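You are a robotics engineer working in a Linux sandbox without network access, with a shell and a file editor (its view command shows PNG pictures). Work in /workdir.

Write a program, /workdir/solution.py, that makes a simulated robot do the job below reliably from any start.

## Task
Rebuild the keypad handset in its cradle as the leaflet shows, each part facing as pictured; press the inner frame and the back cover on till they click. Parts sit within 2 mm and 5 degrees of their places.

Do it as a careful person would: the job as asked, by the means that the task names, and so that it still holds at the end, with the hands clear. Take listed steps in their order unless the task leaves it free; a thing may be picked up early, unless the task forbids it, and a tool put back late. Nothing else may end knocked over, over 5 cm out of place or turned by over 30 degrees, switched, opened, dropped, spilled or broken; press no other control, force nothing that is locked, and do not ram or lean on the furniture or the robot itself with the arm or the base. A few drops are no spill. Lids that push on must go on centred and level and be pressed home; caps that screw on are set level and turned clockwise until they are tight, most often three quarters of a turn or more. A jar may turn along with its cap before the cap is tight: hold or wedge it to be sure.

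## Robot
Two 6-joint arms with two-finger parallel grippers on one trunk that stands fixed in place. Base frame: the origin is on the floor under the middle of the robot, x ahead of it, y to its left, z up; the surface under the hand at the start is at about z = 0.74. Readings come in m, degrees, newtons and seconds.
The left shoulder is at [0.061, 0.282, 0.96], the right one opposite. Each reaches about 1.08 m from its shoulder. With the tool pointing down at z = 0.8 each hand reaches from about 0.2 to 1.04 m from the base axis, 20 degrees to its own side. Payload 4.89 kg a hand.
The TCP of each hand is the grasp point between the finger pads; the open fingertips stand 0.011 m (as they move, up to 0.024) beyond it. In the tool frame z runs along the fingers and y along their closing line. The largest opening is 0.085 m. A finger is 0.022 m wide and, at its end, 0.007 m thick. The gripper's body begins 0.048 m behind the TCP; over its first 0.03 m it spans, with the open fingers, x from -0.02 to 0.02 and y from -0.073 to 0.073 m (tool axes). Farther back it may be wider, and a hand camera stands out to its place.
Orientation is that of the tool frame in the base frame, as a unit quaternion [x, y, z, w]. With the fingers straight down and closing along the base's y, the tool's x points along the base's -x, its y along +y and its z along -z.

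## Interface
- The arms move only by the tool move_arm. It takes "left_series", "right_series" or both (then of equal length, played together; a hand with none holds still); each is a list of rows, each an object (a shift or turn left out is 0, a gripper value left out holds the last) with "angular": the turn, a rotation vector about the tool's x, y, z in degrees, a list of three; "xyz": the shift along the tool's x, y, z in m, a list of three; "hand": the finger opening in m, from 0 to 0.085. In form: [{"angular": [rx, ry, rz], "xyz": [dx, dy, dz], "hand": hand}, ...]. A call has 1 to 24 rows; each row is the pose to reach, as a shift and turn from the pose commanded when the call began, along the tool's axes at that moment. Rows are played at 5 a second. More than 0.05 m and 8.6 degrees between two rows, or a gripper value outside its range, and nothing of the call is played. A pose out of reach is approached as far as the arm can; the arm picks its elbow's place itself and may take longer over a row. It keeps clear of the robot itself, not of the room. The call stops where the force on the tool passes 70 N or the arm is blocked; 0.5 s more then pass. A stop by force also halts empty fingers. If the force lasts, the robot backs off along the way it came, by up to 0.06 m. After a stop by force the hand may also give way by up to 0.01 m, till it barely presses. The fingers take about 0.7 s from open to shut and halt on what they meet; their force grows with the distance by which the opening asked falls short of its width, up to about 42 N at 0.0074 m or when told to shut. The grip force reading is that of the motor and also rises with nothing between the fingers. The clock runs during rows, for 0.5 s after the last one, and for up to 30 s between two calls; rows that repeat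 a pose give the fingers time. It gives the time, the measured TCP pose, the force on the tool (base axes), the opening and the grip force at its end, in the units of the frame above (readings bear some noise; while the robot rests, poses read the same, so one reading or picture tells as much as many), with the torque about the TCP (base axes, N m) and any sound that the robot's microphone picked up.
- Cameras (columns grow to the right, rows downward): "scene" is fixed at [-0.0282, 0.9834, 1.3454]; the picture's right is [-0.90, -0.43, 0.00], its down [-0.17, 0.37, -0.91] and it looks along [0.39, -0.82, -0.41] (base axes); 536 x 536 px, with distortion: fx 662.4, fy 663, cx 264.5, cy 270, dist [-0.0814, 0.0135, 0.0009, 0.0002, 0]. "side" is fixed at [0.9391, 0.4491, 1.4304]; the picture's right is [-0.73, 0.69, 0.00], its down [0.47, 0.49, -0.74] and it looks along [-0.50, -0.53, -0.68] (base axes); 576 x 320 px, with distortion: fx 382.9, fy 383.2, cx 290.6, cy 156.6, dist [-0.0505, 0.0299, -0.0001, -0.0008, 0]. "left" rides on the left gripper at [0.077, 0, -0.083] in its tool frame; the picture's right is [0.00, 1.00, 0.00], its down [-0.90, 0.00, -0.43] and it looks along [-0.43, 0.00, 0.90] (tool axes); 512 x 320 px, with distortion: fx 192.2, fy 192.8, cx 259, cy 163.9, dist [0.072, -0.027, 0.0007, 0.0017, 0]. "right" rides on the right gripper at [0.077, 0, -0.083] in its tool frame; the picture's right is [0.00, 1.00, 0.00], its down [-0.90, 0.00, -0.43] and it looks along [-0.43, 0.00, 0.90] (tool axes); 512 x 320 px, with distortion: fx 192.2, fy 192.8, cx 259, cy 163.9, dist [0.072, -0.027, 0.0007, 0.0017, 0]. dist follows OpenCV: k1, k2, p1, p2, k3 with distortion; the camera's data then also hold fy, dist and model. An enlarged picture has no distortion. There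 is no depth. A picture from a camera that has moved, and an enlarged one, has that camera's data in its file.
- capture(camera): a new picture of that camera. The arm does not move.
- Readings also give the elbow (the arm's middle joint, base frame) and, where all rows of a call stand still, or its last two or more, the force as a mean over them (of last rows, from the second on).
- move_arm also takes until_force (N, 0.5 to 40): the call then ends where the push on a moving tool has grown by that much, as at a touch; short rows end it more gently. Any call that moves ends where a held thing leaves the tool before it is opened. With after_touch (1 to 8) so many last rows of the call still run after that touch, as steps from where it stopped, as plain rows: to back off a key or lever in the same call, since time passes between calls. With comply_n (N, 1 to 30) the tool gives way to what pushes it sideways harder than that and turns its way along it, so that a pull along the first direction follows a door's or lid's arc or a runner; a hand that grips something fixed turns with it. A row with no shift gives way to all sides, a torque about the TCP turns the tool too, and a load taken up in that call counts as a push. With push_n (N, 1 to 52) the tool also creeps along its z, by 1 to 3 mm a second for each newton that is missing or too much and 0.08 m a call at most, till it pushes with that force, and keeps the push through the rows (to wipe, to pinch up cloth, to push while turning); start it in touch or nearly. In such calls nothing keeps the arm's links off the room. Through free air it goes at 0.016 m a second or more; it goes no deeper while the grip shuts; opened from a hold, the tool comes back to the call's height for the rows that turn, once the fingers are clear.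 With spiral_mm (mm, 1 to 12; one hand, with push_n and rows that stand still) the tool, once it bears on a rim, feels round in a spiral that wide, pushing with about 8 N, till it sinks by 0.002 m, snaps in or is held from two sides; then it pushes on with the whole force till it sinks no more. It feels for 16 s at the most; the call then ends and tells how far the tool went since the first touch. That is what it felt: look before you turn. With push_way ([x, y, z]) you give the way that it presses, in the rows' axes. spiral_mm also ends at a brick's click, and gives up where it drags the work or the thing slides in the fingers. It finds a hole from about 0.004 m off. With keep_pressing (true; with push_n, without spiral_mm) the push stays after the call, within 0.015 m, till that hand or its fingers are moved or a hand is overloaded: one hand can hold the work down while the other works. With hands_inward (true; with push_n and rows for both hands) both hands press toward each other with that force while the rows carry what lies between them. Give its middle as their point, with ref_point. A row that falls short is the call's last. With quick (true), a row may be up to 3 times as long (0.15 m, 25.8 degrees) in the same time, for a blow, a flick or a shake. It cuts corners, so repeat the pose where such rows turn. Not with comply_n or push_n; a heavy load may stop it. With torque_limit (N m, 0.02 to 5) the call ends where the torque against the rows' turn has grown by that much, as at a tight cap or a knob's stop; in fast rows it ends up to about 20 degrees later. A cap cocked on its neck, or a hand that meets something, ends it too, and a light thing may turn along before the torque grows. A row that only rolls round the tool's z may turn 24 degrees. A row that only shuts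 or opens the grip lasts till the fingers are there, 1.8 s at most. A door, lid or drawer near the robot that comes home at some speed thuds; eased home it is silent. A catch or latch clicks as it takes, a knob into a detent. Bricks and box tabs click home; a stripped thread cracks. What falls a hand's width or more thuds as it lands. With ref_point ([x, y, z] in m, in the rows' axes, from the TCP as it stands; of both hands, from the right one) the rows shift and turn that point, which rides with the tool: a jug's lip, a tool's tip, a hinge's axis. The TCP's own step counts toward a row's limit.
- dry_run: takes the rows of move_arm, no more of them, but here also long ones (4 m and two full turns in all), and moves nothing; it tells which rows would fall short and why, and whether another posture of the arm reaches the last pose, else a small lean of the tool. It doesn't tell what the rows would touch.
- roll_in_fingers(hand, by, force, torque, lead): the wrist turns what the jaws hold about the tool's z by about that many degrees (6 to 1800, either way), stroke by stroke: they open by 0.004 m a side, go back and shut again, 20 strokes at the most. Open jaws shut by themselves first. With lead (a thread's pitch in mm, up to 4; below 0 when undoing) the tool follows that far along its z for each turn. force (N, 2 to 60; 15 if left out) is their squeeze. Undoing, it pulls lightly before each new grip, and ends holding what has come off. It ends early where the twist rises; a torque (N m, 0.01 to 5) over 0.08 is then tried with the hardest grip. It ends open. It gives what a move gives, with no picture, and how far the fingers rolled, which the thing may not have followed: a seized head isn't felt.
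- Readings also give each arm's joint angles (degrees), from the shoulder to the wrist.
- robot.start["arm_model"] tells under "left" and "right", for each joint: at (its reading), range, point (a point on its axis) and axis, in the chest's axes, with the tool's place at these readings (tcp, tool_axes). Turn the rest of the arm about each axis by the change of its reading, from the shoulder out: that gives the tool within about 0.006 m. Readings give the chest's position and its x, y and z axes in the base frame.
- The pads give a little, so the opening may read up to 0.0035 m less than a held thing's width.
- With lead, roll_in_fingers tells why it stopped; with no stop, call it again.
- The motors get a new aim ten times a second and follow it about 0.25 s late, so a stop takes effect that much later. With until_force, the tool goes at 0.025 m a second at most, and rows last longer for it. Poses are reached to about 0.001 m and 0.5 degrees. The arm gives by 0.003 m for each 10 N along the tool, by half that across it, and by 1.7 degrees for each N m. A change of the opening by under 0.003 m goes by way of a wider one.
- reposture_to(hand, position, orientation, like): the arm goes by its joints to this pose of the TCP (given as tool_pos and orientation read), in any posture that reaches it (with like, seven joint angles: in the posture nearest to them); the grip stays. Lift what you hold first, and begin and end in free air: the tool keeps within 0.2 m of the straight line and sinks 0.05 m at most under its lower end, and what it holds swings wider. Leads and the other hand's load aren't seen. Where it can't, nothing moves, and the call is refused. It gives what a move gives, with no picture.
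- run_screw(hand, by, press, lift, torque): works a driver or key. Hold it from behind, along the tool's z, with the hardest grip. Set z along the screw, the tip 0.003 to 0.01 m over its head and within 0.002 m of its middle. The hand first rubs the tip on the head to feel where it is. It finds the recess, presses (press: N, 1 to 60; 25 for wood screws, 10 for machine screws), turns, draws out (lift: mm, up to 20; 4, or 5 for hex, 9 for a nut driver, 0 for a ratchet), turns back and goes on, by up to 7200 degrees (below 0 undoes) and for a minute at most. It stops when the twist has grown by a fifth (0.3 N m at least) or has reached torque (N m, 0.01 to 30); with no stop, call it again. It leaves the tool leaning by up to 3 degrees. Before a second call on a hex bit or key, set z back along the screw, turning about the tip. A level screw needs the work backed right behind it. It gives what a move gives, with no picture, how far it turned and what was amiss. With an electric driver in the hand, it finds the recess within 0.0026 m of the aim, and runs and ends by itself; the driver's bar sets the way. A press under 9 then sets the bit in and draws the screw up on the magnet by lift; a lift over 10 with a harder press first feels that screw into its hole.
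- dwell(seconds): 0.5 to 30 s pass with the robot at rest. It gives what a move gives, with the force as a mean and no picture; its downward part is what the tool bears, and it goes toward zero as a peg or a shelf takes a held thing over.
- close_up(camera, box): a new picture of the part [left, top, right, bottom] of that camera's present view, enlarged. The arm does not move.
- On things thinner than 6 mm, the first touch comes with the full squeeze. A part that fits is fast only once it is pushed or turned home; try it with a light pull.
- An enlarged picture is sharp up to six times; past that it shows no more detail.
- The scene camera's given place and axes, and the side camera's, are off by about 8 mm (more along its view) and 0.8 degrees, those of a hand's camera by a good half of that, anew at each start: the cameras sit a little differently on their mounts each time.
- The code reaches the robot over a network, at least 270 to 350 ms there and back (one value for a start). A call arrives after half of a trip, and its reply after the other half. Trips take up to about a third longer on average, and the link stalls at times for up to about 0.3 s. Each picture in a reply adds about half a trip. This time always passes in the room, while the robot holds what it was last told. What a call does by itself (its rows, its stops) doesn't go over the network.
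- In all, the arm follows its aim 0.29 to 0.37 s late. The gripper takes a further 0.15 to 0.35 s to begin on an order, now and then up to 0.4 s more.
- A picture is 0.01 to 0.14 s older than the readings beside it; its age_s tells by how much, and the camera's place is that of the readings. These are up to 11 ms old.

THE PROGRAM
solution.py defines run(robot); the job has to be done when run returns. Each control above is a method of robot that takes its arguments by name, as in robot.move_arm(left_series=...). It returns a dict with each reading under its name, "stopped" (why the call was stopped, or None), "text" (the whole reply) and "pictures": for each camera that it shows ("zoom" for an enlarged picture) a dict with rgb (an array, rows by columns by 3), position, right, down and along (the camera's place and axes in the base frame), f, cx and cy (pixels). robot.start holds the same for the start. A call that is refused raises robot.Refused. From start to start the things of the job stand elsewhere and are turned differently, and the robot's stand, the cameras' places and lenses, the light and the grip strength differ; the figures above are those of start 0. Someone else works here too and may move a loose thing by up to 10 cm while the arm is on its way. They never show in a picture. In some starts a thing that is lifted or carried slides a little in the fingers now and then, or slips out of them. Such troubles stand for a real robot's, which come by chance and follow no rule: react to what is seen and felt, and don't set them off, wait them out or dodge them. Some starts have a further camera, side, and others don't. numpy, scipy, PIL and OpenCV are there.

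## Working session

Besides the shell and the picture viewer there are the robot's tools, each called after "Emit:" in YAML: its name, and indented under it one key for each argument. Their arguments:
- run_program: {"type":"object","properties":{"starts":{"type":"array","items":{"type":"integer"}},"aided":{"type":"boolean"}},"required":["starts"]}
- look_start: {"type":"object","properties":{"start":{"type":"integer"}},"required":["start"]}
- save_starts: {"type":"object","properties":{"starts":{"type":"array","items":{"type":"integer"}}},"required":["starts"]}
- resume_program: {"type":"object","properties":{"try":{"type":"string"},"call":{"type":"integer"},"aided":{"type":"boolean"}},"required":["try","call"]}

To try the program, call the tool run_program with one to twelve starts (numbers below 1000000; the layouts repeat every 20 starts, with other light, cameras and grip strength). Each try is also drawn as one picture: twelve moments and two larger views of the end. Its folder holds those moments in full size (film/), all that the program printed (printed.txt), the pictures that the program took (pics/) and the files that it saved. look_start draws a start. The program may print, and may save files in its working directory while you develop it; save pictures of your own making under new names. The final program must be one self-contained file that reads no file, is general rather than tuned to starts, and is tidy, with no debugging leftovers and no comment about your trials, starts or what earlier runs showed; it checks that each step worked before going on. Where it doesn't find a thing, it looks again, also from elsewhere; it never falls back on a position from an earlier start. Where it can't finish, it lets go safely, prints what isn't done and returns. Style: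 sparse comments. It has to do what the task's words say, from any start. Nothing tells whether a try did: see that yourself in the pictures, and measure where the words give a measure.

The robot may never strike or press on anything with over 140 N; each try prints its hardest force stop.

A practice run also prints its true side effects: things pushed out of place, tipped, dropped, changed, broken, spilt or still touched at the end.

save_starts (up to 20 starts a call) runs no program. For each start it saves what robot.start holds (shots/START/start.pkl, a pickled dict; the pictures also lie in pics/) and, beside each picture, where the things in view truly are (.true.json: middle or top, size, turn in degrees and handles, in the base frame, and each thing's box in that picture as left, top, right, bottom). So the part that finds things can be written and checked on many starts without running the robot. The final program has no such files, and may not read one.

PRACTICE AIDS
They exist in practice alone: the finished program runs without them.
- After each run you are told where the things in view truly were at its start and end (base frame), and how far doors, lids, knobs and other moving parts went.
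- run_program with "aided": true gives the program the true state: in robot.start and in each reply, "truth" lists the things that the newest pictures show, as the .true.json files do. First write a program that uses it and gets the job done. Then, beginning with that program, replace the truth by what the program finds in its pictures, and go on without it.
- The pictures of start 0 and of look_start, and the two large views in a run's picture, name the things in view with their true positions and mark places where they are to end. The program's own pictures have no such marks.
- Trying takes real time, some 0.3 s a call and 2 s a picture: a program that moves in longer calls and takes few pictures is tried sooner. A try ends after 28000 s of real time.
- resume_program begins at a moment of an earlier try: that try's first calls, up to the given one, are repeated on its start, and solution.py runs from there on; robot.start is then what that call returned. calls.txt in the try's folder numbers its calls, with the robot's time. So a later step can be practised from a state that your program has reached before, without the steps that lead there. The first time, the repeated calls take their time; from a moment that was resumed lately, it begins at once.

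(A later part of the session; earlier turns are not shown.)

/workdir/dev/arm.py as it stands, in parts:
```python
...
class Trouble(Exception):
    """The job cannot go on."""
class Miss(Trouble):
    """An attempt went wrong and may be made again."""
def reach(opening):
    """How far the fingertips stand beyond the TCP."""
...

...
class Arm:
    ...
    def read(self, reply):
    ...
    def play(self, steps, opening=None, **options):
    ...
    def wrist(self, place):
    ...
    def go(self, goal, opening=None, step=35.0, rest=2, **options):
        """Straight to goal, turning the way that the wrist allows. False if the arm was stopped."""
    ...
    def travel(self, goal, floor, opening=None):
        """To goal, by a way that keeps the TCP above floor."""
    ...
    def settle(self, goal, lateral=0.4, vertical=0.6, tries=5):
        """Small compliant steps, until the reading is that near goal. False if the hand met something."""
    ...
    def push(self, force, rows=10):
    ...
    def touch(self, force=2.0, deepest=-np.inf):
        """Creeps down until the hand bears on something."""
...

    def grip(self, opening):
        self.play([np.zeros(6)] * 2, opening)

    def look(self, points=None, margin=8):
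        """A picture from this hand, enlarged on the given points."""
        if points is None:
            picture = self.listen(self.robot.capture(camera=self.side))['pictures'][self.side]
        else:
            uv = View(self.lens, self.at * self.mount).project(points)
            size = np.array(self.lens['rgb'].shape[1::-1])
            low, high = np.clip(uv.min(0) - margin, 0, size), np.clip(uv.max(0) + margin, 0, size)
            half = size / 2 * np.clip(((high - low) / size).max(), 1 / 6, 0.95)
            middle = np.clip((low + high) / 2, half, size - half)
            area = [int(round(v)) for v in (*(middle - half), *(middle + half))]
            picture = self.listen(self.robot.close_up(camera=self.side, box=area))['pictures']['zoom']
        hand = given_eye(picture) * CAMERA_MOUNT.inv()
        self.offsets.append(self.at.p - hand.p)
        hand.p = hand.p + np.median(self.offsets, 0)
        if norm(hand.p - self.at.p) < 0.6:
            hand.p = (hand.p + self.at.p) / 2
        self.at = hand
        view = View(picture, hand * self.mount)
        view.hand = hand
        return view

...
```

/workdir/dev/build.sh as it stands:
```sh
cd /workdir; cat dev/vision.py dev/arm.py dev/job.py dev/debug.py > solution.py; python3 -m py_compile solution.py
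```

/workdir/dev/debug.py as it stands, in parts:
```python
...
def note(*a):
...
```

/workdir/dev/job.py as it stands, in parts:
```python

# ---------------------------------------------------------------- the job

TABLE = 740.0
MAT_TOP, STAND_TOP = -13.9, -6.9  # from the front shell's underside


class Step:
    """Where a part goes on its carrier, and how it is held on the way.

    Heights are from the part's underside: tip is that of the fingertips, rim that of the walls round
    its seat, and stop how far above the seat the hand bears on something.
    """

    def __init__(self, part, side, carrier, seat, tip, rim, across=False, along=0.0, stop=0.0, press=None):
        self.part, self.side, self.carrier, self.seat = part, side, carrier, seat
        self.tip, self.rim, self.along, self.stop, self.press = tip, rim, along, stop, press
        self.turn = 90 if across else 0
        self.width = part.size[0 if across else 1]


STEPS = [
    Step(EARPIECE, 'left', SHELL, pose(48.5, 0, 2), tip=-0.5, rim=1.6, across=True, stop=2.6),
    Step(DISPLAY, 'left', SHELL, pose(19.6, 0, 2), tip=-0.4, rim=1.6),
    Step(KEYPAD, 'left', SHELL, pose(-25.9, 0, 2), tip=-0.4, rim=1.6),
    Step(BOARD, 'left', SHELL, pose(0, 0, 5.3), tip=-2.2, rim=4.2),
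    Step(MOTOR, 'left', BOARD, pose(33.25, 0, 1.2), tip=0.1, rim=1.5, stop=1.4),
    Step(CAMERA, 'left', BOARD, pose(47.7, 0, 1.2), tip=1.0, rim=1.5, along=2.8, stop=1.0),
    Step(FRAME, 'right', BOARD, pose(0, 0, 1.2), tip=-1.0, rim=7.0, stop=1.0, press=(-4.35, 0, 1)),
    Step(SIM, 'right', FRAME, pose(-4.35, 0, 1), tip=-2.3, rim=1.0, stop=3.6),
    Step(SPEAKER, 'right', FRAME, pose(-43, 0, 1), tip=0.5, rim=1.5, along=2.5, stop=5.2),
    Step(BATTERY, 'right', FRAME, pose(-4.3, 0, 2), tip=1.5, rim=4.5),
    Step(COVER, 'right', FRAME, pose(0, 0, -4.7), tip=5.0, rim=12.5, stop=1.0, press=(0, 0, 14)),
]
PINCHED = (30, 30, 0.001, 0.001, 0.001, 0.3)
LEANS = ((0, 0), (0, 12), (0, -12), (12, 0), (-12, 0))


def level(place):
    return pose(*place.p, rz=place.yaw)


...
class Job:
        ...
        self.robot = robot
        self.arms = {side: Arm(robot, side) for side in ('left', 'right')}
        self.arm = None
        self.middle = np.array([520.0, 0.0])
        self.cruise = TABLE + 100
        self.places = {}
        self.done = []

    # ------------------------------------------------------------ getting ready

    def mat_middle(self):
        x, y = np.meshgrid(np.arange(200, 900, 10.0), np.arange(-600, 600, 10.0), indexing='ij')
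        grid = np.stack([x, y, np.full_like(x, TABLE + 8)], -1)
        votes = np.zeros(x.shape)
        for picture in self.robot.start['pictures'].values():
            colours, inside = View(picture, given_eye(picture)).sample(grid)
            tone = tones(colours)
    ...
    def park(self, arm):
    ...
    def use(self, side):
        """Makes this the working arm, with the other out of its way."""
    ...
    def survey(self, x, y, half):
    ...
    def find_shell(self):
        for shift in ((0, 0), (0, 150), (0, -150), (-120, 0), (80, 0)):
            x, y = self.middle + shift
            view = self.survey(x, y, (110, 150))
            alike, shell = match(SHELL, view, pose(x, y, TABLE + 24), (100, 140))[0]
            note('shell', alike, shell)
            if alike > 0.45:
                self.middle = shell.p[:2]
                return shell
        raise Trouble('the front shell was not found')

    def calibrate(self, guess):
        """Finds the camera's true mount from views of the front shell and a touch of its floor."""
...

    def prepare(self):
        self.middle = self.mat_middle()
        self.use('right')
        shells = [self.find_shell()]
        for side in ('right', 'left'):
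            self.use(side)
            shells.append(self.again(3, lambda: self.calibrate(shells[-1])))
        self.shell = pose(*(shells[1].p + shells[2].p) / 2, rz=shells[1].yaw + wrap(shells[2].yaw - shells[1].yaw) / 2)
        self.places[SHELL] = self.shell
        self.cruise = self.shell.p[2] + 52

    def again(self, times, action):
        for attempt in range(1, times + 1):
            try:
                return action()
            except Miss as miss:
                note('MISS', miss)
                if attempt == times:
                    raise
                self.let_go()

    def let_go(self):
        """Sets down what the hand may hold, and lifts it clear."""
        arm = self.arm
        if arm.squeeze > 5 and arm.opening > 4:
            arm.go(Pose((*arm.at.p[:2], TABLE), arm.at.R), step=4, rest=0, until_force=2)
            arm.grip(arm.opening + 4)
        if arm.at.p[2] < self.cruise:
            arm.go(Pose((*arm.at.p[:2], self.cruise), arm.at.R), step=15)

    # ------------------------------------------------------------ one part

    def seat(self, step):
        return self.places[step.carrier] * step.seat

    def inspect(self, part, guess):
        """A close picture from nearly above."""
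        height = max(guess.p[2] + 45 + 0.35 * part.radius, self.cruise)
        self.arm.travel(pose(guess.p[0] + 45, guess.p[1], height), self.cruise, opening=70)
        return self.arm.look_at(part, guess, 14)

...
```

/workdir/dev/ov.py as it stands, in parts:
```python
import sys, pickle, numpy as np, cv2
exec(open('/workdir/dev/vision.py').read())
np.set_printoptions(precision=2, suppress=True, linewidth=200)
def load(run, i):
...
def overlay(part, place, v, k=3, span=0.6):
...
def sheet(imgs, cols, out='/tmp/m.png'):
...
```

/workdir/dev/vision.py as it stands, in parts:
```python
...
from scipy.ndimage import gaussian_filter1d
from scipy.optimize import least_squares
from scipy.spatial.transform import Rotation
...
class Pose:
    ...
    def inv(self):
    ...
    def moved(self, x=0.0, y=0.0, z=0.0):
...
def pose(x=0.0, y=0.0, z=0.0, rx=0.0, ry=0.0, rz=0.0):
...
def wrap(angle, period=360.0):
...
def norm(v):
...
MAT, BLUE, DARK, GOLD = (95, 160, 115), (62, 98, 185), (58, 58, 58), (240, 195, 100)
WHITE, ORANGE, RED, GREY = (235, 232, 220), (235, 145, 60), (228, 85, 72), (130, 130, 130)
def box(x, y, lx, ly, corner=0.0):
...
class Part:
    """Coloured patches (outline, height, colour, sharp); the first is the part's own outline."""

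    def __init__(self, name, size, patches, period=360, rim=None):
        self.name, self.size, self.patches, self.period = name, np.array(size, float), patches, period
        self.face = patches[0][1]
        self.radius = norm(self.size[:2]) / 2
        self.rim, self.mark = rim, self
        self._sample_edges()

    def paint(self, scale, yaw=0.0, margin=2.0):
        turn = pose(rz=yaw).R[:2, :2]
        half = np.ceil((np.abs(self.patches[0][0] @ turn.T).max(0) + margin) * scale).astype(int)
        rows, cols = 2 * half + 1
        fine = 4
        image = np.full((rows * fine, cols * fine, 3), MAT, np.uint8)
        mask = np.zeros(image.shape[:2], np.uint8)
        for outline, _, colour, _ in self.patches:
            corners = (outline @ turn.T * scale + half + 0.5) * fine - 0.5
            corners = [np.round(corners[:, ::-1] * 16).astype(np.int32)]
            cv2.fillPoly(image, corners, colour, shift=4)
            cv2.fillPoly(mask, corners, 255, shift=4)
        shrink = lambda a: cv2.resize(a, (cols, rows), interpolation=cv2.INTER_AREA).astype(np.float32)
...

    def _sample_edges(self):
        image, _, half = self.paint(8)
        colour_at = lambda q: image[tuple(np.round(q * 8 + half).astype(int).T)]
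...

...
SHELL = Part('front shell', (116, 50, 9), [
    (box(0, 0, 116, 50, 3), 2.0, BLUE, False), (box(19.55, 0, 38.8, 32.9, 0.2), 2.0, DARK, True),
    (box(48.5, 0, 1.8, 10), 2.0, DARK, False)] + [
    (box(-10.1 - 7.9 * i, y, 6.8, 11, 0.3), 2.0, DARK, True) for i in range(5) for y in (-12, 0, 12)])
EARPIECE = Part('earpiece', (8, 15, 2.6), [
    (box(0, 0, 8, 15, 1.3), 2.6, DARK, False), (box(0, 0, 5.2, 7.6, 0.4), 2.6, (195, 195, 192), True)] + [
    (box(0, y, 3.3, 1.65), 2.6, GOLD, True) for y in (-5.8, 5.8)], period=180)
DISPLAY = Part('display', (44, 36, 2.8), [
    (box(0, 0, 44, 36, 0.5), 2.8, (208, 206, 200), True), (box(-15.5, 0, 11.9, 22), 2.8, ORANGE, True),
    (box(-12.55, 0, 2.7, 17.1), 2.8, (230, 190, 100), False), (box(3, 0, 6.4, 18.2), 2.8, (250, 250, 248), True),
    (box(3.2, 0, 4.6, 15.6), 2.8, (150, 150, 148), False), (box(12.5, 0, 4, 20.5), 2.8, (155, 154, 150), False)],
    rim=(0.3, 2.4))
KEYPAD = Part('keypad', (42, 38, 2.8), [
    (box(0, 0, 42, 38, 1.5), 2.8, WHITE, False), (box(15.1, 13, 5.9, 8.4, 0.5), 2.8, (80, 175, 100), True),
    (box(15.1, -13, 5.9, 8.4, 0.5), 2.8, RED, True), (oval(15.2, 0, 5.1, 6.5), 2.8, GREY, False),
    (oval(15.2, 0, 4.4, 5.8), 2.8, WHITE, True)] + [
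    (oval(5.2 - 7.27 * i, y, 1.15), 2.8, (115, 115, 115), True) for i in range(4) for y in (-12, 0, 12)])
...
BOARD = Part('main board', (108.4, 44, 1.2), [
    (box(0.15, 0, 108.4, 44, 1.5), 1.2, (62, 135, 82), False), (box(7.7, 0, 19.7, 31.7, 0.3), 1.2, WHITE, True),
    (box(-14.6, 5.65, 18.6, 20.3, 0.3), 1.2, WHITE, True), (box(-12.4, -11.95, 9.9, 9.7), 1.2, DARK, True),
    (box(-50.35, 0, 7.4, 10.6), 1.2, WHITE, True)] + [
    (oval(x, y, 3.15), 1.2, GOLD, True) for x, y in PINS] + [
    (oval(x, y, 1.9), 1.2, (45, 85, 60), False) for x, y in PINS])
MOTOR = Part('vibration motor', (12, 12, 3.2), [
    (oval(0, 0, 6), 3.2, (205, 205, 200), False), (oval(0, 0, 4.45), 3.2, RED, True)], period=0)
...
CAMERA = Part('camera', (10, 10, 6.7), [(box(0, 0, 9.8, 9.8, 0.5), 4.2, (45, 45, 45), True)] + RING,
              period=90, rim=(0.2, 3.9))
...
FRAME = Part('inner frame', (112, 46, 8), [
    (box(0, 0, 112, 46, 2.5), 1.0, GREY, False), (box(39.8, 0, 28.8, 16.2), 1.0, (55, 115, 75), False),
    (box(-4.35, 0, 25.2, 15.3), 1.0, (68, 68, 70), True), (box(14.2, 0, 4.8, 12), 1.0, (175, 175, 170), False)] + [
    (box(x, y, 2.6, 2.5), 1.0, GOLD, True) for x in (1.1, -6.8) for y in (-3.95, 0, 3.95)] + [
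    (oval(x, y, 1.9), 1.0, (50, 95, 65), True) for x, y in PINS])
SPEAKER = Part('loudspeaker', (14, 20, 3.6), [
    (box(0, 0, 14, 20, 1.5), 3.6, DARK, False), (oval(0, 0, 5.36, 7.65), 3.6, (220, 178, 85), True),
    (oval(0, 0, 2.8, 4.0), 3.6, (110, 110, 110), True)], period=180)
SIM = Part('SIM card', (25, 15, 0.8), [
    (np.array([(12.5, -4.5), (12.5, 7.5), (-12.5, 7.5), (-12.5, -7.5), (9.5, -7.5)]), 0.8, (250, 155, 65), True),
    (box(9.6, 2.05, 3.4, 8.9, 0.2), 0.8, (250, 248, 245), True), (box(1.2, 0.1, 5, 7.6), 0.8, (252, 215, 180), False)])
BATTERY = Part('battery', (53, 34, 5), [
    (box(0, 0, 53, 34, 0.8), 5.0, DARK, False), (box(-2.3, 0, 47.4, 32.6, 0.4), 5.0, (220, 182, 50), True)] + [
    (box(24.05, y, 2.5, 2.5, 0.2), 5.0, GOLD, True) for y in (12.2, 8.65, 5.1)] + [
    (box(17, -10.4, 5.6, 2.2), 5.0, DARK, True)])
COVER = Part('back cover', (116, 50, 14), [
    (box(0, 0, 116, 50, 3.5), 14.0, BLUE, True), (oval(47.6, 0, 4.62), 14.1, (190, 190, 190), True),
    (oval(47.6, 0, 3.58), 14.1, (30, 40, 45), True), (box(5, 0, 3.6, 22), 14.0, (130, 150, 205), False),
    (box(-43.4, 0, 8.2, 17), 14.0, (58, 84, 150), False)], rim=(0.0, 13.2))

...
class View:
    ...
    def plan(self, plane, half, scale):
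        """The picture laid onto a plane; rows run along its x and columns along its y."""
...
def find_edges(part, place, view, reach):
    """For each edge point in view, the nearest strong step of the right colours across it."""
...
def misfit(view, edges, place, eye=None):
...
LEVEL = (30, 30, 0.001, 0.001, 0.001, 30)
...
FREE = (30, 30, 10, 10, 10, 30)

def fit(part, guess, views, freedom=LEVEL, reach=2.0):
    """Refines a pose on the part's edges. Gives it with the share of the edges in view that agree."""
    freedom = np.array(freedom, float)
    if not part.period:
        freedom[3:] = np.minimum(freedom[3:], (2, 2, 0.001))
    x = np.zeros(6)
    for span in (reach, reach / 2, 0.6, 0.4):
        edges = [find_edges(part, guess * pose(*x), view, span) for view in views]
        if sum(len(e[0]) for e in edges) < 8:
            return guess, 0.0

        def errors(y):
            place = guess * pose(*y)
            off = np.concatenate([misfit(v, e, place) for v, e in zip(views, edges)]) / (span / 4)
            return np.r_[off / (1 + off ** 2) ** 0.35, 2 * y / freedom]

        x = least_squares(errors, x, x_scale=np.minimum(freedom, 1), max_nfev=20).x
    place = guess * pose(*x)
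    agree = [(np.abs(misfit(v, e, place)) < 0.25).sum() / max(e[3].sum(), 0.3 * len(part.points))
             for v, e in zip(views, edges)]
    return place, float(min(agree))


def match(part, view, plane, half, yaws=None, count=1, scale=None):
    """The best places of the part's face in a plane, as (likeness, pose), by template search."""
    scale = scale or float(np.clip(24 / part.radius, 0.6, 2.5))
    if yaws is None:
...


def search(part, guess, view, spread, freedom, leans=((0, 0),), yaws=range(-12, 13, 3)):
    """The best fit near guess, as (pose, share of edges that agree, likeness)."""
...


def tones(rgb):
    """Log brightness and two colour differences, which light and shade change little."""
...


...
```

```bash
cd /workdir && python3 - <<'E'
s=open('dev/vision.py').read()
old=s[s.index('def fit('):s.index('def match(')]
new='''def fit(part, guess, views, freedom=LEVEL, reach=2.0):
    """Refines a pose on the part's edges in one or two views. Gives it with the share of edges that agree."""
    freedom = np.array([*freedom, 1.0])
    if not part.period:
        freedom[3:6] = np.minimum(freedom[3:6], (2, 2, 0.001))
    # The rays of two views may pass each other by up to 1 mm.
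    aside = np.cross(views[0].eye.p - guess.p, views[-1].eye.p - guess.p)
    aside /= max(norm(aside), 1e-6)
    places = lambda y: [(guess * pose(*y[:6])).moved(*(aside * np.tanh(y[6]) * k)) for k in (-0.5, 0.5)]
    x = np.zeros(7)
    for span in (reach, reach / 2, 0.6, 0.4):
        edges = [find_edges(part, place, view, span) for view, place in zip(views, places(x))]
        if sum(len(e[0]) for e in edges) < 8:
            return guess, 0.0

        def errors(y):
            off = np.concatenate([misfit(*each) for each in zip(views, edges, places(y))]) / (span / 4)
            return np.r_[off / (1 + off ** 2) ** 0.35, 2 * y / freedom]

        x = least_squares(errors, x, x_scale=np.minimum(freedom, 1), max_nfev=20).x
    agree = [(np.abs(misfit(v, e, place)) < 0.25).sum() / max(e[3].sum(), 0.3 * len(part.points))
             for v, e, place in zip(views, edges, places(x))]
    return guess * pose(*x[:6]), float(min(agree))


'''
s=s.replace(old,new)
old=s[s.index('def search('):s.index('def tones(')]
new='''def search(part, guess, view, spread, freedom, swing=12):
    """The best fit to one view near guess, as (pose, share of edges that agree)."""
    yaws = np.linspace(-swing, swing, 2 * round(swing / 3) + 1) if part.period else [0]
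    place = match(part, view, guess * pose(z=part.face), (spread, spread), yaws)[0][1]
    return fit(part, place, [view], freedom)


def crossing(part, place, views, spread):
    """Moves a pose that fits the first view along its ray, to where the second view shows the part."""
    face = (0, 0, part.face)
    other = match(part, views[1], place * pose(*face), (spread, spread), [0])[0][1]
    rays = np.stack([place(face) - views[0].eye.p, views[1].eye.p - other(face)], 1)
    along = np.linalg.lstsq(rays, views[1].eye.p - views[0].eye.p, rcond=None)[0][0]
    return place.moved(*(rays[:, 0] * np.clip(along - 1, -0.25, 0.25)))


LIES = [[pose()], [pose(z=z) for z in (-7, 7, 15)] + [
    pose(z=3, rx=lean * x, ry=lean * y) for lean in (12, 30) for x, y in ((1, 0), (-1, 0), (0, 1), (0, -1))]]


def find(part, guesses, views, spread, swing=12):
    """The part's pose from two views, at whatever height and lean it lies near the guesses; else None."""
    def rate(guess):
        place, score = fit(part, guess, views, FREE)
        return place, score, match(part, views[0], place * pose(z=part.face), (1, 1), [0])[0][0]

    found = [rate(guess) for guess in guesses]
    for lies in LIES + [[]]:
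        place, score, alike = max(found, key=lambda f: f[1] + f[2] / 2)
        note('find', part.name, len(found), place, score, alike)
        if score > 0.7 and alike > 0.3:
            break
        for guess in (guess * lie for guess in guesses for lie in lies):
            seen = search(part, guess, views[0], spread, FREE if part.radius > 25 else LEVEL, swing)[0]
            found.append(rate(crossing(part, seen, views, spread)))
    return place if score > 0.5 and alike > 0.15 else None


'''
s=s.replace(old,new)
open('dev/vision.py','w').write(s)

s=open('dev/arm.py').read()
old=s[s.index('    def grip('):s.index('    def look(')]
new='''    def wiggle(self, shift=(0, 0), turn=0.0):
        """Bears down lightly while it slides by shift, and then feels about there."""
        way = [(*(np.array(shift) * k), 0, 0, 0, turn * k) for k in np.linspace(0, 1, 6)]
        way += [np.add(way[-1], (x, y, 0, 0, 0, 0)) for x, y in ((1.3, 0), (0, 1.3), (-1.3, 0), (0, -1.3), (0, 0))
                for _ in range(3)]
        self.play([np.r_[self.at.R.T @ row[:3], row[3:]] for row in np.array(way)], push_n=2)

    def grip(self, opening):
        self.play([np.zeros(6)] * 2, opening)

'''
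s=s.replace(old,new)
open('dev/arm.py','w').write(s)

j=open('dev/job_v2.py').read()
ready=j[j.index('    # ------------------------------------------------------------ getting ready'):j.index('    def prepare(')]
ready=ready.replace("alike, shell = match(SHELL","alike, shell = match(SHELL")
head='''

# ---------------------------------------------------------------- the job

TABLE = 740.0
MAT_TOP, STAND_TOP = -13.9, -6.9  # from the front shell's underside


class Step:
    """Where a part goes in the front shell's frame, and how it is handled.

    Heights are from the part's underside: tip is that of the fingertips in the grip, rim that of the walls
    round its seat, and floor that of whatever stops the fingertips there. spot is where it may be pressed.
    """

    def __init__(self, part, side, x, z, tip, rim, floor, across=False, along=0.0, spot=(0, 0), snaps=False):
        self.part, self.side, self.seat = part, side, pose(x, 0, z)
        self.tip, self.rim, self.floor, self.along, self.snaps = tip, rim, floor, along, snaps
        self.turn = 90 if across else 0
        self.width = part.size[0 if across else 1]
        self.spot = pose(spot[0], 0, part.mark.patches[-1][1] + reach(0), rz=spot[1])
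        self.large = part.radius > 50


STEPS = [
    Step(EARPIECE, 'left', 48.5, 2.0, tip=-2.6, rim=1.6, floor=1.9, across=True, spot=(-1.5, 90)),
    Step(DISPLAY, 'left', 19.6, 2.0, tip=-2.5, rim=1.6, floor=0.0),
    Step(KEYPAD, 'left', -25.9, 2.0, tip=-2.5, rim=1.6, floor=0.0),
    Step(BOARD, 'left', 0.0, 5.3, tip=-4.1, rim=4.2, floor=-3.3),
    Step(MOTOR, 'left', 33.25, 6.5, tip=-2.0, rim=1.5, floor=1.5),
    Step(CAMERA, 'left', 47.7, 6.5, tip=-1.0, rim=1.5, floor=1.5, along=2.8),
    Step(FRAME, 'right', 0.0, 6.5, tip=-3.8, rim=7.0, floor=-4.5, spot=(-4.35, 0), snaps=True),
    Step(SPEAKER, 'right', -43.0, 7.5, tip=-1.6, rim=1.5, floor=7.2, spot=(0, 90)),
    Step(SIM, 'right', -4.35, 7.5, tip=-4.5, rim=1.0, floor=1.4),
    Step(BATTERY, 'right', -4.3, 8.5, tip=-0.3, rim=4.5, floor=1.0),
    Step(COVER, 'right', 0.0, 1.8, tip=3.5, rim=12.5, floor=0.0, snaps=True),
]


def level(place):
    return pose(*place.p, rz=place.yaw)


def handset(steps, hiding):
    """What shows of the shell and the parts of these steps, where the part of hiding may cover some."""
    patches = list(SHELL.patches)
    for step in steps + hiding:
        patches += [(outline + step.seat.p[:2], z + step.seat.p[2], colour, sharp and index > 0 and step in steps)
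                    for index, (outline, z, colour, sharp) in enumerate(step.part.patches)]
    return Part('handset', SHELL.size, patches)


class Load:
    """A part in the fingers, and its pose in the hand's frame."""

    def __init__(self, arm, step, held):
        self.arm, self.step, self.part = arm, step, step.part.mark
        view = self.view(held)
        place, score = fit(self.part, view.hand * held, [view], (30, 30, 0.001, 0.001, 0.001, 0.3))
        note('load', (held.inv() * view.hand.inv() * place), score, arm.opening)
        if score < 0.3:
            raise Miss('it is not in the fingers as planned')
        self.first = self.held = view.hand.inv() * place
        self.slide = np.zeros(3)
        self.scale = np.clip(120 / self.part.radius, 2, 8)
        _, mask, half = self.part.paint(self.scale, margin=0)
        self.mask = cv2.erode(mask, np.ones((5, 5)), borderValue=0)[..., None] * np.ones(3, np.float32)
        self.half = half / self.scale
        self.looks = self.texture(view, self.slide)

    def view(self, held):
        if abs(self.arm.opening - self.step.width) > 1.6:
            raise Miss('the fingers do not hold it')
        return self.arm.look_at(self.part, self.arm.at * held, 12)

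    def slid(self, slide):
        """Its pose after it has moved ahead, up and nose down between the pads."""
        middle = self.first((0, 0, self.part.face))
        return pose(*(middle + (slide[0], 0, slide[1])), ry=slide[2]) * pose(*-middle) * self.first

    def texture(self, view, slide):
        image = tones(view.plan(view.hand * self.slid(slide) * pose(z=self.part.face), self.half, self.scale)[0])
        fine, coarse = (cv2.GaussianBlur(image * self.mask, (0, 0), s) / (cv2.GaussianBlur(self.mask, (0, 0), s) + 1e-6)
                        for s in (1.3, 5))
        detail = ((fine - coarse) * self.mask).ravel()
        return detail / norm(detail)

    def check(self):
        """Looks whether the part has slid, and follows it if so."""
        view = self.view(self.held)
        alike = lambda slide: float(self.texture(view, slide) @ self.looks)
        cost = lambda slide: ((slide / (6, 50, 10 + 3000 / self.part.radius)) ** 2).sum() - alike(slide)
        guesses = [self.slide]
        if alike(self.slide) < 0.6:
            guesses += [np.array([0, z, pitch]) for z in np.arange(-9, 3, 0.6) for pitch in range(-16, 17, 2)]
        start = min(guesses, key=cost)
        corners = start + np.vstack([np.zeros(3), 0.3 * np.eye(3)])
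        self.slide = minimize(cost, start, method='Nelder-Mead',
                              options={'initial_simplex': corners, 'xatol': 0.03, 'fatol': 1}).x
        note('SLID' if norm(self.slide) > 1 else 'in hand', self.slide, alike(self.slide), alike(np.zeros(3)), self.arm.opening)
        if alike(self.slide) < 0.3:
            raise Miss('it has turned in the fingers')
        self.held = self.slid(self.slide)
        return view.hand * self.held


class Job:
    def __init__(self, robot):
        self.robot = robot
        self.arms = {side: Arm(robot, side) for side in ('left', 'right')}
        self.arm = None
        self.middle = np.array([520.0, 0.0])
        self.cruise = TABLE + 100
        self.shell = None
        self.done = []

'''
tail='''    def prepare(self):
        self.middle = self.mat_middle()
        self.use('right')
        shells = [self.find_shell()]
        for side in ('right', 'left'):
            self.use(side)
            shells.append(self.again(3, lambda: self.calibrate(shells[-1])))
        self.shell = Pose((*shells[2].p[:2], (shells[1].p[2] + shells[2].p[2]) / 2), shells[2].R)
        self.cruise = self.shell.p[2] + 52

    def again(self, times, action):
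        for attempt in range(1, times + 1):
            try:
                return action()
            except Miss as miss:
                note('MISS', miss)
                if attempt == times:
                    raise
                self.let_go()

    def let_go(self):
        """Sets down what the hand may hold, and lifts it clear."""
        arm = self.arm
        if arm.squeeze > 4 and arm.opening > 4:
            arm.go(Pose((*arm.at.p[:2], TABLE), arm.at.R), step=4, rest=0, until_force=2)
            arm.grip(arm.opening + 4)
        if arm.at.p[2] < self.cruise:
            arm.go(Pose((*arm.at.p[:2], self.cruise), arm.at.R), step=15)

    # ------------------------------------------------------------ finding things

    def inspect(self, part, guess, ahead=45, margin=18):
        """A close picture from above."""
        height = max(guess.p[2] + 45 + 0.35 * part.radius, self.cruise)
        self.arm.travel(pose(guess.p[0] + ahead, guess.p[1], height), self.cruise, opening=70)
        return self.arm.look_at(part, guess, margin)

    def track(self, hiding=()):
        """Follows the handset, which has some play in its cradle."""
        model = handset(self.done, list(hiding))
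        view = self.inspect(model, self.shell, margin=8)
        place, score = fit(model, self.shell, [view], LEVEL, 3.0)
        note('track', self.shell.inv() * place, score, place.p)
        if score > 0.35:
            self.shell = level(Pose((*place.p[:2], self.shell.p[2]), place.R))

    def locate(self, step, aside):
        part, sign = step.part, self.arms[step.side].sign
        rest = self.shell.p[2] + (MAT_TOP if part is COVER else STAND_TOP)
        for x, y in ((0, 210), (0, 20), (0, 400), (-160, 200), (0, -210), (-160, -200), (0, -400)):
            self.use('left' if y * sign > 0 else 'right')
            x, y = self.middle + (x - aside, y * sign + aside)
            view = self.survey(x, y, (140, 210))
            found = match(part, view, pose(x, y, rest + part.face), (120, 170), count=3)
            note('----', part.name, [(round(a, 2), b.p, round(b.yaw)) for a, b in found])
            for guess in (guess for alike, guess in found if alike > 0.25):
                views = [self.inspect(part, guess, ahead) for ahead in (45, 0)]
                place = find(part, [guess, guess * pose(rz=180)][:1 + (part.period == 360)], views, 12)
                if place is not None:
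                    return self.rested(part, place, views)
        raise Miss('it was not found')

    def rested(self, part, place, views):
        """The pose made level, if the part lies flat on a stand or on the mat."""
        for top in self.shell.p[2] + np.array([STAND_TOP, MAT_TOP]):
            if abs(place.p[2] - top - 0.3) < 1.8 and place.tilt < np.clip(60 / part.radius, 1.5, 5):
                return fit(part, level(Pose((*place.p[:2], top), place.R)), views[:1])[0]
        return place

    def measure(self, step):
        """Where the part lies, from its seat; None if it is not about there."""
        part, seat = step.part.mark, self.shell * step.seat
        views = [self.inspect(part, seat, ahead) for ahead in (0, 45)]
        place = find(part, [seat], views[::-1], 9, swing=24)
        note('RESULT', part.name, place and seat.inv() * place)
        if place is not None and (seat.inv() * place).p[2] > -3:
            return seat.inv() * place

    # ------------------------------------------------------------ fitting a part

    def hold(self, step, place):
        """The hand's pose on the part, turned so that the wrist stays in range at both ends of the way."""
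        holds = [pose(step.along, 0, step.tip + reach(step.width), rz=step.turn + turn) for turn in (0, 180)]
        return min(holds, key=lambda h: max(abs(self.arm.wrist(p * h)) for p in (place, self.shell * step.seat)))

    def pick(self, step, place):
        arm, part = self.arm, step.part
        if part.period < 360:
            place = place * pose(rz=wrap(place.yaw, part.period or 0.01) - place.yaw)
        hold = self.hold(step, place)
        arm.travel(place * hold.moved(z=part.size[2] - step.tip + 7), self.cruise, opening=step.width + 8)
        seen, score = fit(part, place, [arm.look_at(part, place)])
        note('before', seen, place.inv() * seen, score)
        if score < 0.45:
            raise Miss('it is no longer where it was seen')
        goal = seen * hold
        tips = goal(np.c_[box(0, 0, 22, step.width + 8), np.full(8, -reach(step.width))])
        ground = min(self.shell.p[2] + MAT_TOP, seen(np.c_[box(0, 0, *part.size[:2]), np.zeros(8)])[:, 2].min())
        goal = goal.moved(z=max(0, ground - tips[:, 2].min()))
        if not arm.settle(goal, 0.7, 0.45):
            note('met something', arm.at.p - goal.p, arm.force)
            if arm.at.p[2] - goal.p[2] > part.size[2] - step.tip:
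                raise Miss('the fingers met something')
        arm.grip(step.width - 3)
        held = arm.at.inv() * seen
        note('gripped', arm.opening, arm.squeeze, held * hold)
        return Load(arm, step, Pose(held.p * (1, 0, 1), hold.inv().R))

    def put(self, step, load):
        arm, seat = self.arm, self.shell * step.seat
        above = lambda height: (seat * load.held.inv()).moved(z=height)
        gap = lambda: max(0, step.floor + reach(step.width) + load.held.p[2])
        arm.go(Pose((*arm.at.p[:2], self.cruise), arm.at.R), step=10, rest=0)
        for _ in range(3):
            arm.travel(above(max(step.rim, gap()) + 7), self.cruise)
            load.check()
            if gap() > step.rim:
                # The fingers find no room lower down; opened a little, they guide the part's last way.
                arm.settle(above(gap() + 0.9), 0.3, 0.7, tries=10)
                note('DROP', seat.inv() * arm.at * load.held, (arm.at * load.held).p, arm.force, arm.stopped)
                arm.grip(step.width + 1)
                break
            arm.settle(above(step.rim + 1.5), 0.4, 0.8)
            arm.touch(2)
            deep = lambda: (seat.inv() * load.check()).p[2] < gap() + 1.2 + step.snaps
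            if deep():
                break
            note('WIGGLE', seat.inv() * arm.at * load.held, arm.force)
            arm.wiggle()
            arm.touch(2)
            if deep():
                break
        note('down', seat.inv() * arm.at * load.held, arm.force, arm.snaps)
        arm.grip(step.width + 4.5)
        arm.settle(arm.at.moved(z=12), tries=1)

    def press(self, height, snaps):
        """Presses till it clicks, or shows by its height that it has."""
        arm = self.arm
        for force in (8, 15, 25):
            arm.push(force, 8)
            note('press', force, arm.force, arm.at.p[2] - height, arm.snaps - snaps)
            if arm.snaps > snaps:
                break
        arm.push(2, 8)
        note('pressed', arm.at.p[2] - height)
        return arm.snaps > snaps or arm.at.p[2] < height + 0.45

    def bed(self, step, snaps):
        """Looks and feels whether the part is down in its place, and nudges it there if it lies near."""
        arm = self.arm
        for nudges in range(4):
            off = self.measure(step)
            if off is None:
                return False
            seat = self.shell * step.seat
            height = (seat * step.spot).p[2]
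            spot = level(seat * off) * step.spot * pose(rz=0 if arm.sign > 0 or not step.spot.yaw else 180)
            spot = spot.moved(z=11 * np.sin(np.radians(off.tilt)))
            arm.travel(spot.moved(z=10), self.cruise, opening=0)
            arm.settle(spot.moved(z=3), 0.7, 1, tries=2)
            arm.touch(2.5, height - 2)
            rise = arm.at.p[2] - height
            home = (np.abs(off.p[:2]).max() < (3 if step.large else 1.7) and abs(off.yaw) < 4
                    and off.tilt < 3 + 0.5 * nudges and -1.5 < rise < 0.6 + 0.1 * nudges + 1.3 * step.snaps)
            note('FEEL' if home else 'NUDGE', step.part.name, rise, arm.force)
            if not home:
                downhill = off.R[:2, 2] / max(norm(off.R[:2, 2]), 0.05)
                arm.wiggle(seat.R[:2, :2] @ (0.7 * downhill - off.p[:2]), -off.yaw)
                note('   nudged', arm.at.p[2] - height)
            elif step.snaps:
                home = self.press(height, snaps)
            arm.go(arm.at.moved(z=15), step=5, rest=0)
            if home:
                return True
            if not step.large:
                self.track([step])
        return False

    def install(self, step):
        snaps = {arm: arm.snaps for arm in self.arms.values()}
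        for attempt in range(6):
            try:
                self.use(step.side)
                if not (attempt and step.large):
                    self.track()
                self.put(step, self.pick(step, self.locate(step, 25 * (attempt % 3))))
            except Miss as miss:
                note('MISS', miss)
                self.let_go()
            if self.again(3, lambda: self.bed(step, snaps[self.arm])):
                return
        raise Trouble('it could not be brought into its place')

    def run(self):
        try:
            self.prepare()
            for step in STEPS:
                self.install(step)
                self.done.append(step)
        except (Trouble, self.robot.Refused) as trouble:
            names = [step.part.name for step in STEPS if step not in self.done]
            print(f'Stopped at the {names[0]}: {trouble}. Not fitted: {", ".join(names)}.')
            note('STOPPED', trouble)
            self.let_go()
        self.park(self.arm)


def run(robot):
    Job(robot).run()
'''
open('dev/job.py','w').write(head+ready+tail)
s=open('dev/vision.py').read()
s=s.replace("import least_squares","import least_squares, minimize")
open('dev/vision.py','w').write(s)
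s=open('dev/ov.py').read()
s=s.replace("exec(open('/workdir/dev/vision.py').read())","exec(''.join(open(f'/workdir/dev/{n}.py').read() for n in ('vision','arm','job')))\ndef note(*a): print(*[f'{b:.2f}' if isinstance(b,float) else f'<{b.p} {b.turn}>' if isinstance(b,Pose) else b for b in a])")
open('dev/ov.py','w').write(s)
E
sh dev/build.sh
cat > dev/t5.py <<'E'
exec(open('/workdir/dev/ov.py').read())
import re, glob, time
class Fake:
    def look_at(self,*a): return self.v
tips={'display':-4.5,'keypad':-4.5,'main board':-5,'earpiece':-4.5}
for run in sys.argv[1:]:
    L=open(run+'/log.txt').read().splitlines()
    print('=====',run)
    old={'earpiece':-0.5,'display':-0.4,'keypad':-0.4,'main board':-2.2,'vibration motor':0.1,'camera':1.0,'inner frame':-1.0,'SIM card':-2.3,'loudspeaker':0.5,'battery':1.5,'back cover':5.0}
    for l in L:
        m=re.match(r'\[\d+ v(\d+) \d+s\] (.*)',l)
        if not m: continue
        vi,t=int(m.group(1)),m.group(2)
        if t.startswith('----'):
            name=re.match(r'---- (.*?) \(',t).group(1); step=[s for s in STEPS if s.part.name==name][0]
        if t.startswith('load'):
            arm=Fake(); arm.v=load(run,vi); arm.at=arm.v.hand; arm.opening=step.width
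            tip=(tips if '018' in run else old)[name]
            best=None
            for turn in (0,180):
                held=pose(2.5 if name=='loudspeaker' else step.along,0,tip+reach(step.width),rz=step.turn+turn).inv()
                sc=fit(step.part.mark,arm.at*held,[arm.v])[1]
                if best is None or sc>best[0]: best=(sc,held)
            print(name,end=' '); ld=Load(arm,step,best[1])
        if t.startswith('in hand'):
            arm.v=load(run,vi); arm.at=arm.v.hand; t0=time.time()
            try: print('    ',end=''); ld.check()
            except Miss as e: print('MISS',e)
            if time.time()-t0>1: print('        time',time.time()-t0)
        if t.startswith('SLID'): print('           old',t[:70])
E
python3 dev/t5.py runs/018_start18 runs/017_start9 2>&1 | cut -c1-120
```

```text
===== runs/018_start18
display load <[-0.51  0.1  -0.  ] [0.   0.   0.25]> 0.88 36.00
    in hand [ 0.03 -0.06  0.1 ] 0.98 0.98 36.00
    in hand [ 0.03 -0.07  0.12] 0.98 0.97 36.00
    in hand [ 0.03 -0.07  0.12] 0.98 0.98 36.00
    in hand [ 0.03 -0.06  0.15] 0.98 0.97 36.00
    in hand [-0.04  0.03  0.  ] 0.99 0.99 36.00
keypad load <[ 0.02  0.12 -0.  ] [-0.    0.   -0.11]> 1.00 38.00
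    in hand [ 0.08 -0.11  0.04] 0.97 0.97 38.00
    in hand [ 0.08 -0.11  0.02] 0.97 0.96 38.00
    in hand [ 0.09 -0.12 -0.02] 0.98 0.98 38.00
    in hand [ 0.08 -0.11  0.  ] 0.97 0.96 38.00
    in hand [-0.01  0.01  0.02] 1.00 1.00 38.00
main board load <[-0.49  0.06  0.  ] [ 0.   -0.    0.14]> 0.99 44.00
    in hand [ 0.01 -0.   -0.03] 0.98 0.98 44.00
    in hand [ 0.02 -0.04 -0.07] 0.97 0.97 44.00
    in hand [ 0.    0.   -0.03] 0.98 0.98 44.00
    in hand [-0.01  0.   -0.05] 0.97 0.97 44.00
    in hand [ 0.01 -0.03 -0.04] 0.99 0.99 44.00
earpiece load <[-0.07 -0.68 -0.  ] [-0.  0.  0.]> 1.00 8.00
    in hand [-0.17  0.2   0.55] 0.91 0.91 8.00
           old SLID <[0.01 0.97 2.98] [-13.46   0.03  -0.03]> 0.48
    in hand [-0.19  0.26  0.57] 0.92 0.91 8.00
           old SLID <[-0.01 -0.63 -1.24] [-1.41  0.02  0.01]> 0.48
    in hand [-0.17  0.22  0.54] 0.91 0.90 8.00
           old SLID <[-0.   -0.14 -0.29] [-0.42  0.03  0.02]> 0.45
    in hand [-0.16  0.21  0.53] 0.92 0.91 8.00
           old SLID <[ 0.   -0.06 -0.13] [-0.2   0.02  0.02]> 0.49
    in hand [-0.05  0.06  0.21] 0.97 0.97 8.00
           old SLID <[-0.01  0.55 -1.66] [15.27  0.    0.03]> 0.99
===== runs/017_start9
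earpiece load <[-0.05  0.74 -0.  ] [-0.   -0.   -0.03]> 0.99 8.00
    in hand [-0.07  0.05  0.58] 0.89 0.88 8.00
    in hand [-0.09  0.1   0.38] 0.89 0.88 8.00
display load <[ 0.12  0.03 -0.  ] [-0.    0.    0.08]> 0.80 36.00
    in hand [ 0.   -0.04  0.22] 0.97 0.96 36.00
    SLID [0.03 0.27 2.67] 0.96 0.70 36.00
           old SLID <[-0.1   0.    0.33] [ 0.3   2.41 -0.16]> 0.90
keypad load <[ 0.79  0.03 -0.  ] [-0.    0.    0.03]> 1.00 38.00
    in hand [-0.01  0.02  0.09] 0.99 0.99 38.00
    in hand [ 0.   -0.01  0.08] 0.99 0.99 38.00
main board load <[ 0.   -0.01  0.  ] [-0.   -0.   -0.04]> 0.98 44.00
    in hand [-0.03  0.06 -0.02] 0.97 0.97 44.00
    in hand [-0.04  0.05  0.04] 0.95 0.95 44.00
    in hand [-0.03  0.06  0.04] 0.97 0.97 44.00
    in hand [-0.   -0.    0.01] 0.95 0.94 44.00
    in hand [-0.02  0.04  0.01] 0.97 0.97 44.00
    in hand [0.01 0.02 0.12] 0.93 0.93 44.00
vibration motor load <[ 0.12  0.05 -0.  ] [-0.  0. -0.]> 1.00 12.00
    in hand [ 0.03 -0.05 -0.02] 0.98 0.98 12.00
    in hand [ 0.02 -0.03  0.07] 0.97 0.97 12.00
camera load <[-0.48  0.11  0.  ] [-0. -0.  0.]> 1.00 10.00
    in hand [-0.01  0.01  0.  ] 0.90 0.90 10.00
    in hand [-0.03  0.03 -0.11] 0.89 0.89 10.00
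inner frame load <[ 0.18  0.48 -0.  ] [-0.    0.    0.24]> 0.70 46.00
inner frame load <[0.06 0.03 0.  ] [-0.   -0.   -0.15]> 0.89 46.00
    in hand [ 0.03 -0.04 -0.18] 0.87 0.87 46.00
    in hand [-0.07  0.1  -0.04] 0.70 0.70 46.00
SIM card load <[0.46 0.07 0.  ] [ 0.   -0.   -0.01]> 0.67 15.00
SIM card load <[0.61 0.05 0.  ] [ 0.   -0.   -0.03]> 0.65 15.00
    in hand [-0.    0.    0.04] 0.99 0.99 15.00
    in hand [ 0.   -0.01  0.05] 0.99 0.99 15.00
loudspeaker load <[0.67 0.09 0.  ] [-0. -0. -0.]> 1.00 20.00
    in hand [ 0.02 -0.07 -0.08] 0.96 0.96 20.00
    in hand [-0.07  0.01  0.72] 0.93 0.90 20.00
    in hand [-0.   -0.05 -0.02] 0.96 0.96 20.00
    in hand [-0.09  0.04  0.74] 0.94 0.90 20.00
    in hand [-0.01 -0.03  0.01] 0.96 0.96 20.00
    in hand [ 0.04 -0.13  0.45] 0.94 0.90 20.00
battery load <[0.51 0.07 0.  ] [ 0.   -0.   -0.21]> 1.00 34.00
    in hand [-0.   -0.03  0.01] 0.97 0.97 34.00
    in hand [-0.01  0.    0.07] 0.96 0.96 34.00
back cover load <[ 0.36  0.2  -0.  ] [0.  0.  0.1]> 0.71 50.00
    SLID [ 0.05 -4.39  0.39] 0.92 -0.07 50.00
        time 1.2943732738494873
           old SLID <[ 0.49 -0.05 -4.72] [ 0.24  0.32 -0.08]> 0.76
    SLID [ 0.01 -4.14  0.63] 0.91 -0.05 50.00
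```

```bash
cd /workdir && cat > dev/t6.py <<'E'
exec(open('/workdir/dev/ov.py').read())
import time
r='runs/017_start2'
shell=pose(412.85,-49.8,761.83,rz=-0.07)
imgs=[]
for n,vi in ((0,7),(4,44),(7,69),(9,97)):
    t=time.time(); m=handset(STEPS[:n],[]); v=load(r,vi)
    p,s=fit(m,shell,[v],LEVEL,3.0); note(n,len(m.points),shell.inv()*p,s,time.time()-t)
    imgs.append(overlay(m,p,v,k=1))
for k,vs in ((10,(107,106)),(6,(68,67)),(5,(60,59)),(0,(20,19))):
    t=time.time(); st=STEPS[k]; seat=shell*st.seat; views=[load(r,i) for i in vs]
    p=find(st.part.mark,[seat],views,9,24); note(seat.inv()*p,time.time()-t)
    if k==10: imgs+= [overlay(COVER,p,v,k=1) for v in views]
t=time.time(); print(find(SIM,[shell*STEPS[8].seat],[load(r,68),load(r,67)],9,24),time.time()-t)
t=time.time(); print(find(COVER,[shell*STEPS[10].seat],[load(r,68),load(r,67)],9,24),time.time()-t)
sheet(imgs,3)
E
python3 dev/t6.py
```

```text
0 760 <[-2.75  0.62 -0.  ] [ 0.   -0.    0.45]> 0.94 0.15
4 369 <[ 0.16 -0.13  0.  ] [-0.   -0.   -0.24]> 0.98 0.09
7 258 <[-0.27 -0.35  0.  ] [-0.    0.   -0.15]> 0.75 0.10
9 325 <[0.4  0.22 0.  ] [-0.    0.   -0.66]> 0.23 0.10
find back cover 1 <[412.62 -50.38 764.61] [-0.77  0.13 -0.14]> 0.53 0.40
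find back cover 2 <[412.62 -50.38 764.61] [-0.77  0.13 -0.14]> 0.53 0.40
find back cover 13 <[412.62 -50.37 764.61] [-0.73  0.13 -0.14]> 0.53 0.40
<[-0.23 -0.57  0.98] [-0.73  0.13 -0.07]> 3.35
find inner frame 1 <[412.45 -50.15 769.63] [ 0.27 -0.27 -0.22]> 0.87 0.21
find inner frame 2 <[412.45 -50.15 769.63] [ 0.27 -0.27 -0.22]> 0.87 0.21
find inner frame 13 <[412.45 -50.15 769.63] [ 0.27 -0.27 -0.22]> 0.87 0.21
<[-0.4  -0.35  1.3 ] [ 0.27 -0.27 -0.15]> 3.18
find lens 1 <[460.25 -49.48 768.79] [-0.27  0.08 -0.07]> 1.00 0.35
<[-0.3   0.38  0.46] [-0.27  0.08  0.  ]> 0.05
find earpiece 1 <[461.32 -49.28 764.75] [ 0.99  0.78 -0.01]> 1.00 0.56
<[-0.03  0.58  0.92] [0.99 0.78 0.06]> 0.05
find SIM card 1 <[408.5  -49.79 769.33] [ 0.    0.   -0.07]> 0.00 -0.80
find SIM card 2 <[416.41 -49.51 769.85] [-9.55  2.22 -7.14]> 0.25 -0.59
find SIM card 13 <[418.05 -49.6  768.81] [-8.55 -4.56 -7.21]> 0.26 -0.58
None 2.306159734725952
find back cover 1 <[412.34 -48.79 766.55] [-0.84  5.01  0.59]> 0.09 -1.00
find back cover 2 <[412.34 -48.79 766.55] [-0.84  5.01  0.59]> 0.09 -1.00
find back cover 13 <[412.34 -48.79 766.55] [-0.84  5.01  0.59]> 0.09 -1.00
None 2.3341622352600098
```

View /tmp/m.png

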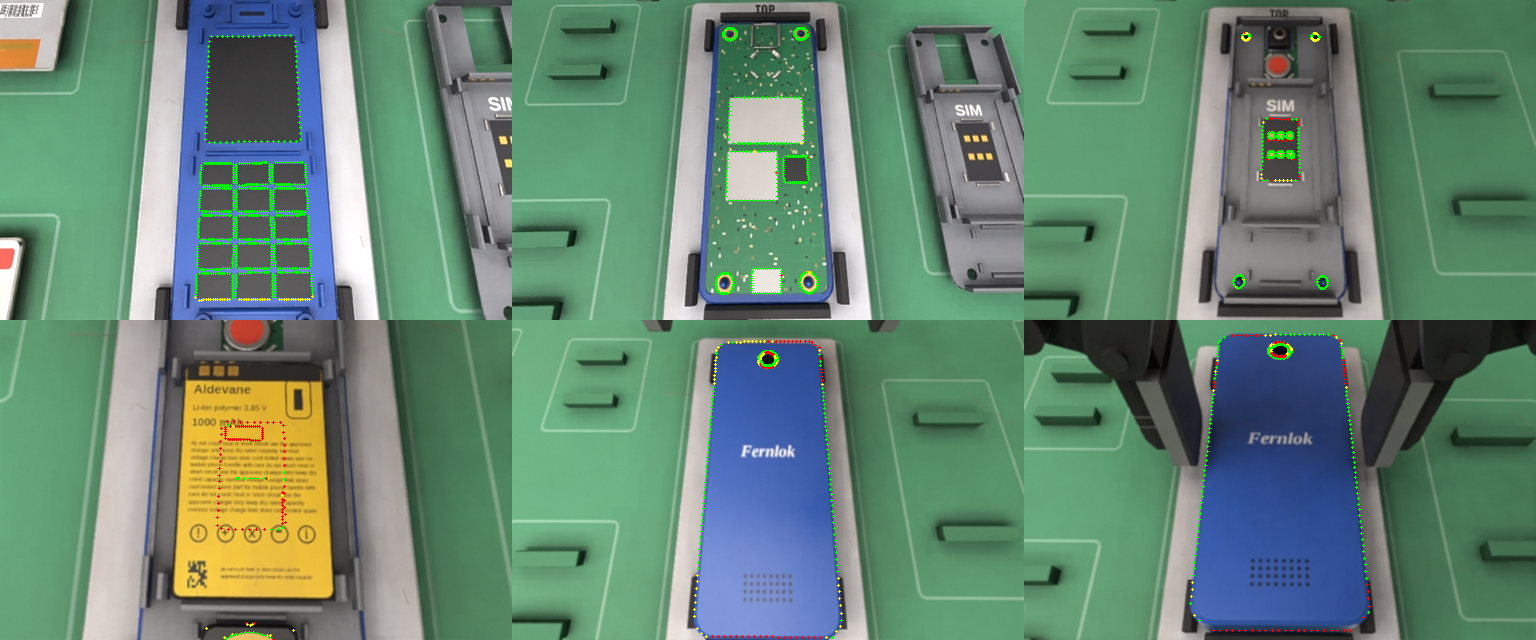

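```bash
cd /workdir && python3 - <<'E'
s=open('dev/vision.py').read()
s=s.replace("def __init__(self, name, size, patches, period=360, rim=None):","def __init__(self, name, size, patches, period=360, rim=None, ground=MAT):")
s=s.replace("        self._sample_edges()\n","        self._sample_edges(ground)\n")
s=s.replace("def paint(self, scale, yaw=0.0, margin=2.0):","def paint(self, scale, yaw=0.0, margin=2.0, ground=MAT):")
s=s.replace("(rows * fine, cols * fine, 3), MAT, np.uint8)","(rows * fine, cols * fine, 3), ground, np.uint8)")
s=s.replace("def _sample_edges(self):\n        image, _, half = self.paint(8)","def _sample_edges(self, ground):\n        image, _, half = self.paint(8, ground=ground)")
s=s.replace("rim=(0.0, 13.2))","rim=(0.0, 13.2), ground=GREY)")
s=s.replace("(252, 215, 180), False)])","(252, 215, 180), False)],\n    ground=GREY)")
old=s[s.index("    found = [rate(guess) for guess in guesses]"):s.index("def tones(")]
new='''    found = [rate(guess) for guess in guesses]
    for lies in LIES:
        for guess in (guess * lie for guess in guesses for lie in lies):
            seen = search(part, guess, views[0], spread, FREE if part.radius > 25 else LEVEL, swing)[0]
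            found.append(rate(crossing(part, seen, views, spread)))
        place, score, alike = max(found, key=lambda f: f[1] + f[2] / 2)
        note('find', part.name, len(found), place, score, alike)
        if score > 0.7 and alike > 0.1:
            break
    return place if score > 0.5 and score + alike / 2 > 0.6 else None


'''
s=s.replace(old,new)
open('dev/vision.py','w').write(s)
E
python3 dev/t6.py; sh dev/build.sh
```

```text
0 760 <[-2.75  0.62 -0.  ] [ 0.   -0.    0.45]> 0.94 0.11
4 369 <[ 0.16 -0.13  0.  ] [-0.   -0.   -0.24]> 0.98 0.09
7 258 <[-0.27 -0.35  0.  ] [-0.    0.   -0.15]> 0.75 0.10
9 325 <[0.4  0.22 0.  ] [-0.    0.   -0.66]> 0.23 0.11
find back cover 2 <[412.58 -50.4  764.67] [-0.75  0.14 -0.15]> 0.51 0.41
find back cover 13 <[412.59 -50.4  764.66] [-0.8   0.15 -0.15]> 0.51 0.40
<[-0.26 -0.6   1.03] [-0.8   0.15 -0.08]> 3.40
find inner frame 2 <[412.45 -50.15 769.63] [ 0.27 -0.27 -0.22]> 0.87 0.21
<[-0.4  -0.35  1.3 ] [ 0.27 -0.27 -0.15]> 0.31
find lens 2 <[460.25 -49.48 768.79] [-0.27  0.08 -0.07]> 1.00 0.35
<[-0.3   0.38  0.46] [-0.27  0.08  0.  ]> 0.17
find earpiece 2 <[461.32 -49.28 764.75] [ 0.99  0.78 -0.01]> 1.00 0.56
<[-0.03  0.58  0.92] [0.99 0.79 0.06]> 0.18
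find SIM card 2 <[416.41 -49.51 769.85] [-9.52  2.23 -7.14]> 0.24 -0.59
find SIM card 13 <[416.39 -49.51 769.87] [-10.27   2.02  -7.12]> 0.26 -0.59
None 2.2020277976989746
find back cover 2 <[412.14 -50.33 765.35] [ 2.35  3.58 -0.24]> 0.09 -1.00
find back cover 13 <[412.14 -50.33 765.35] [ 2.35  3.58 -0.24]> 0.09 -1.00
None 2.5761497020721436
```

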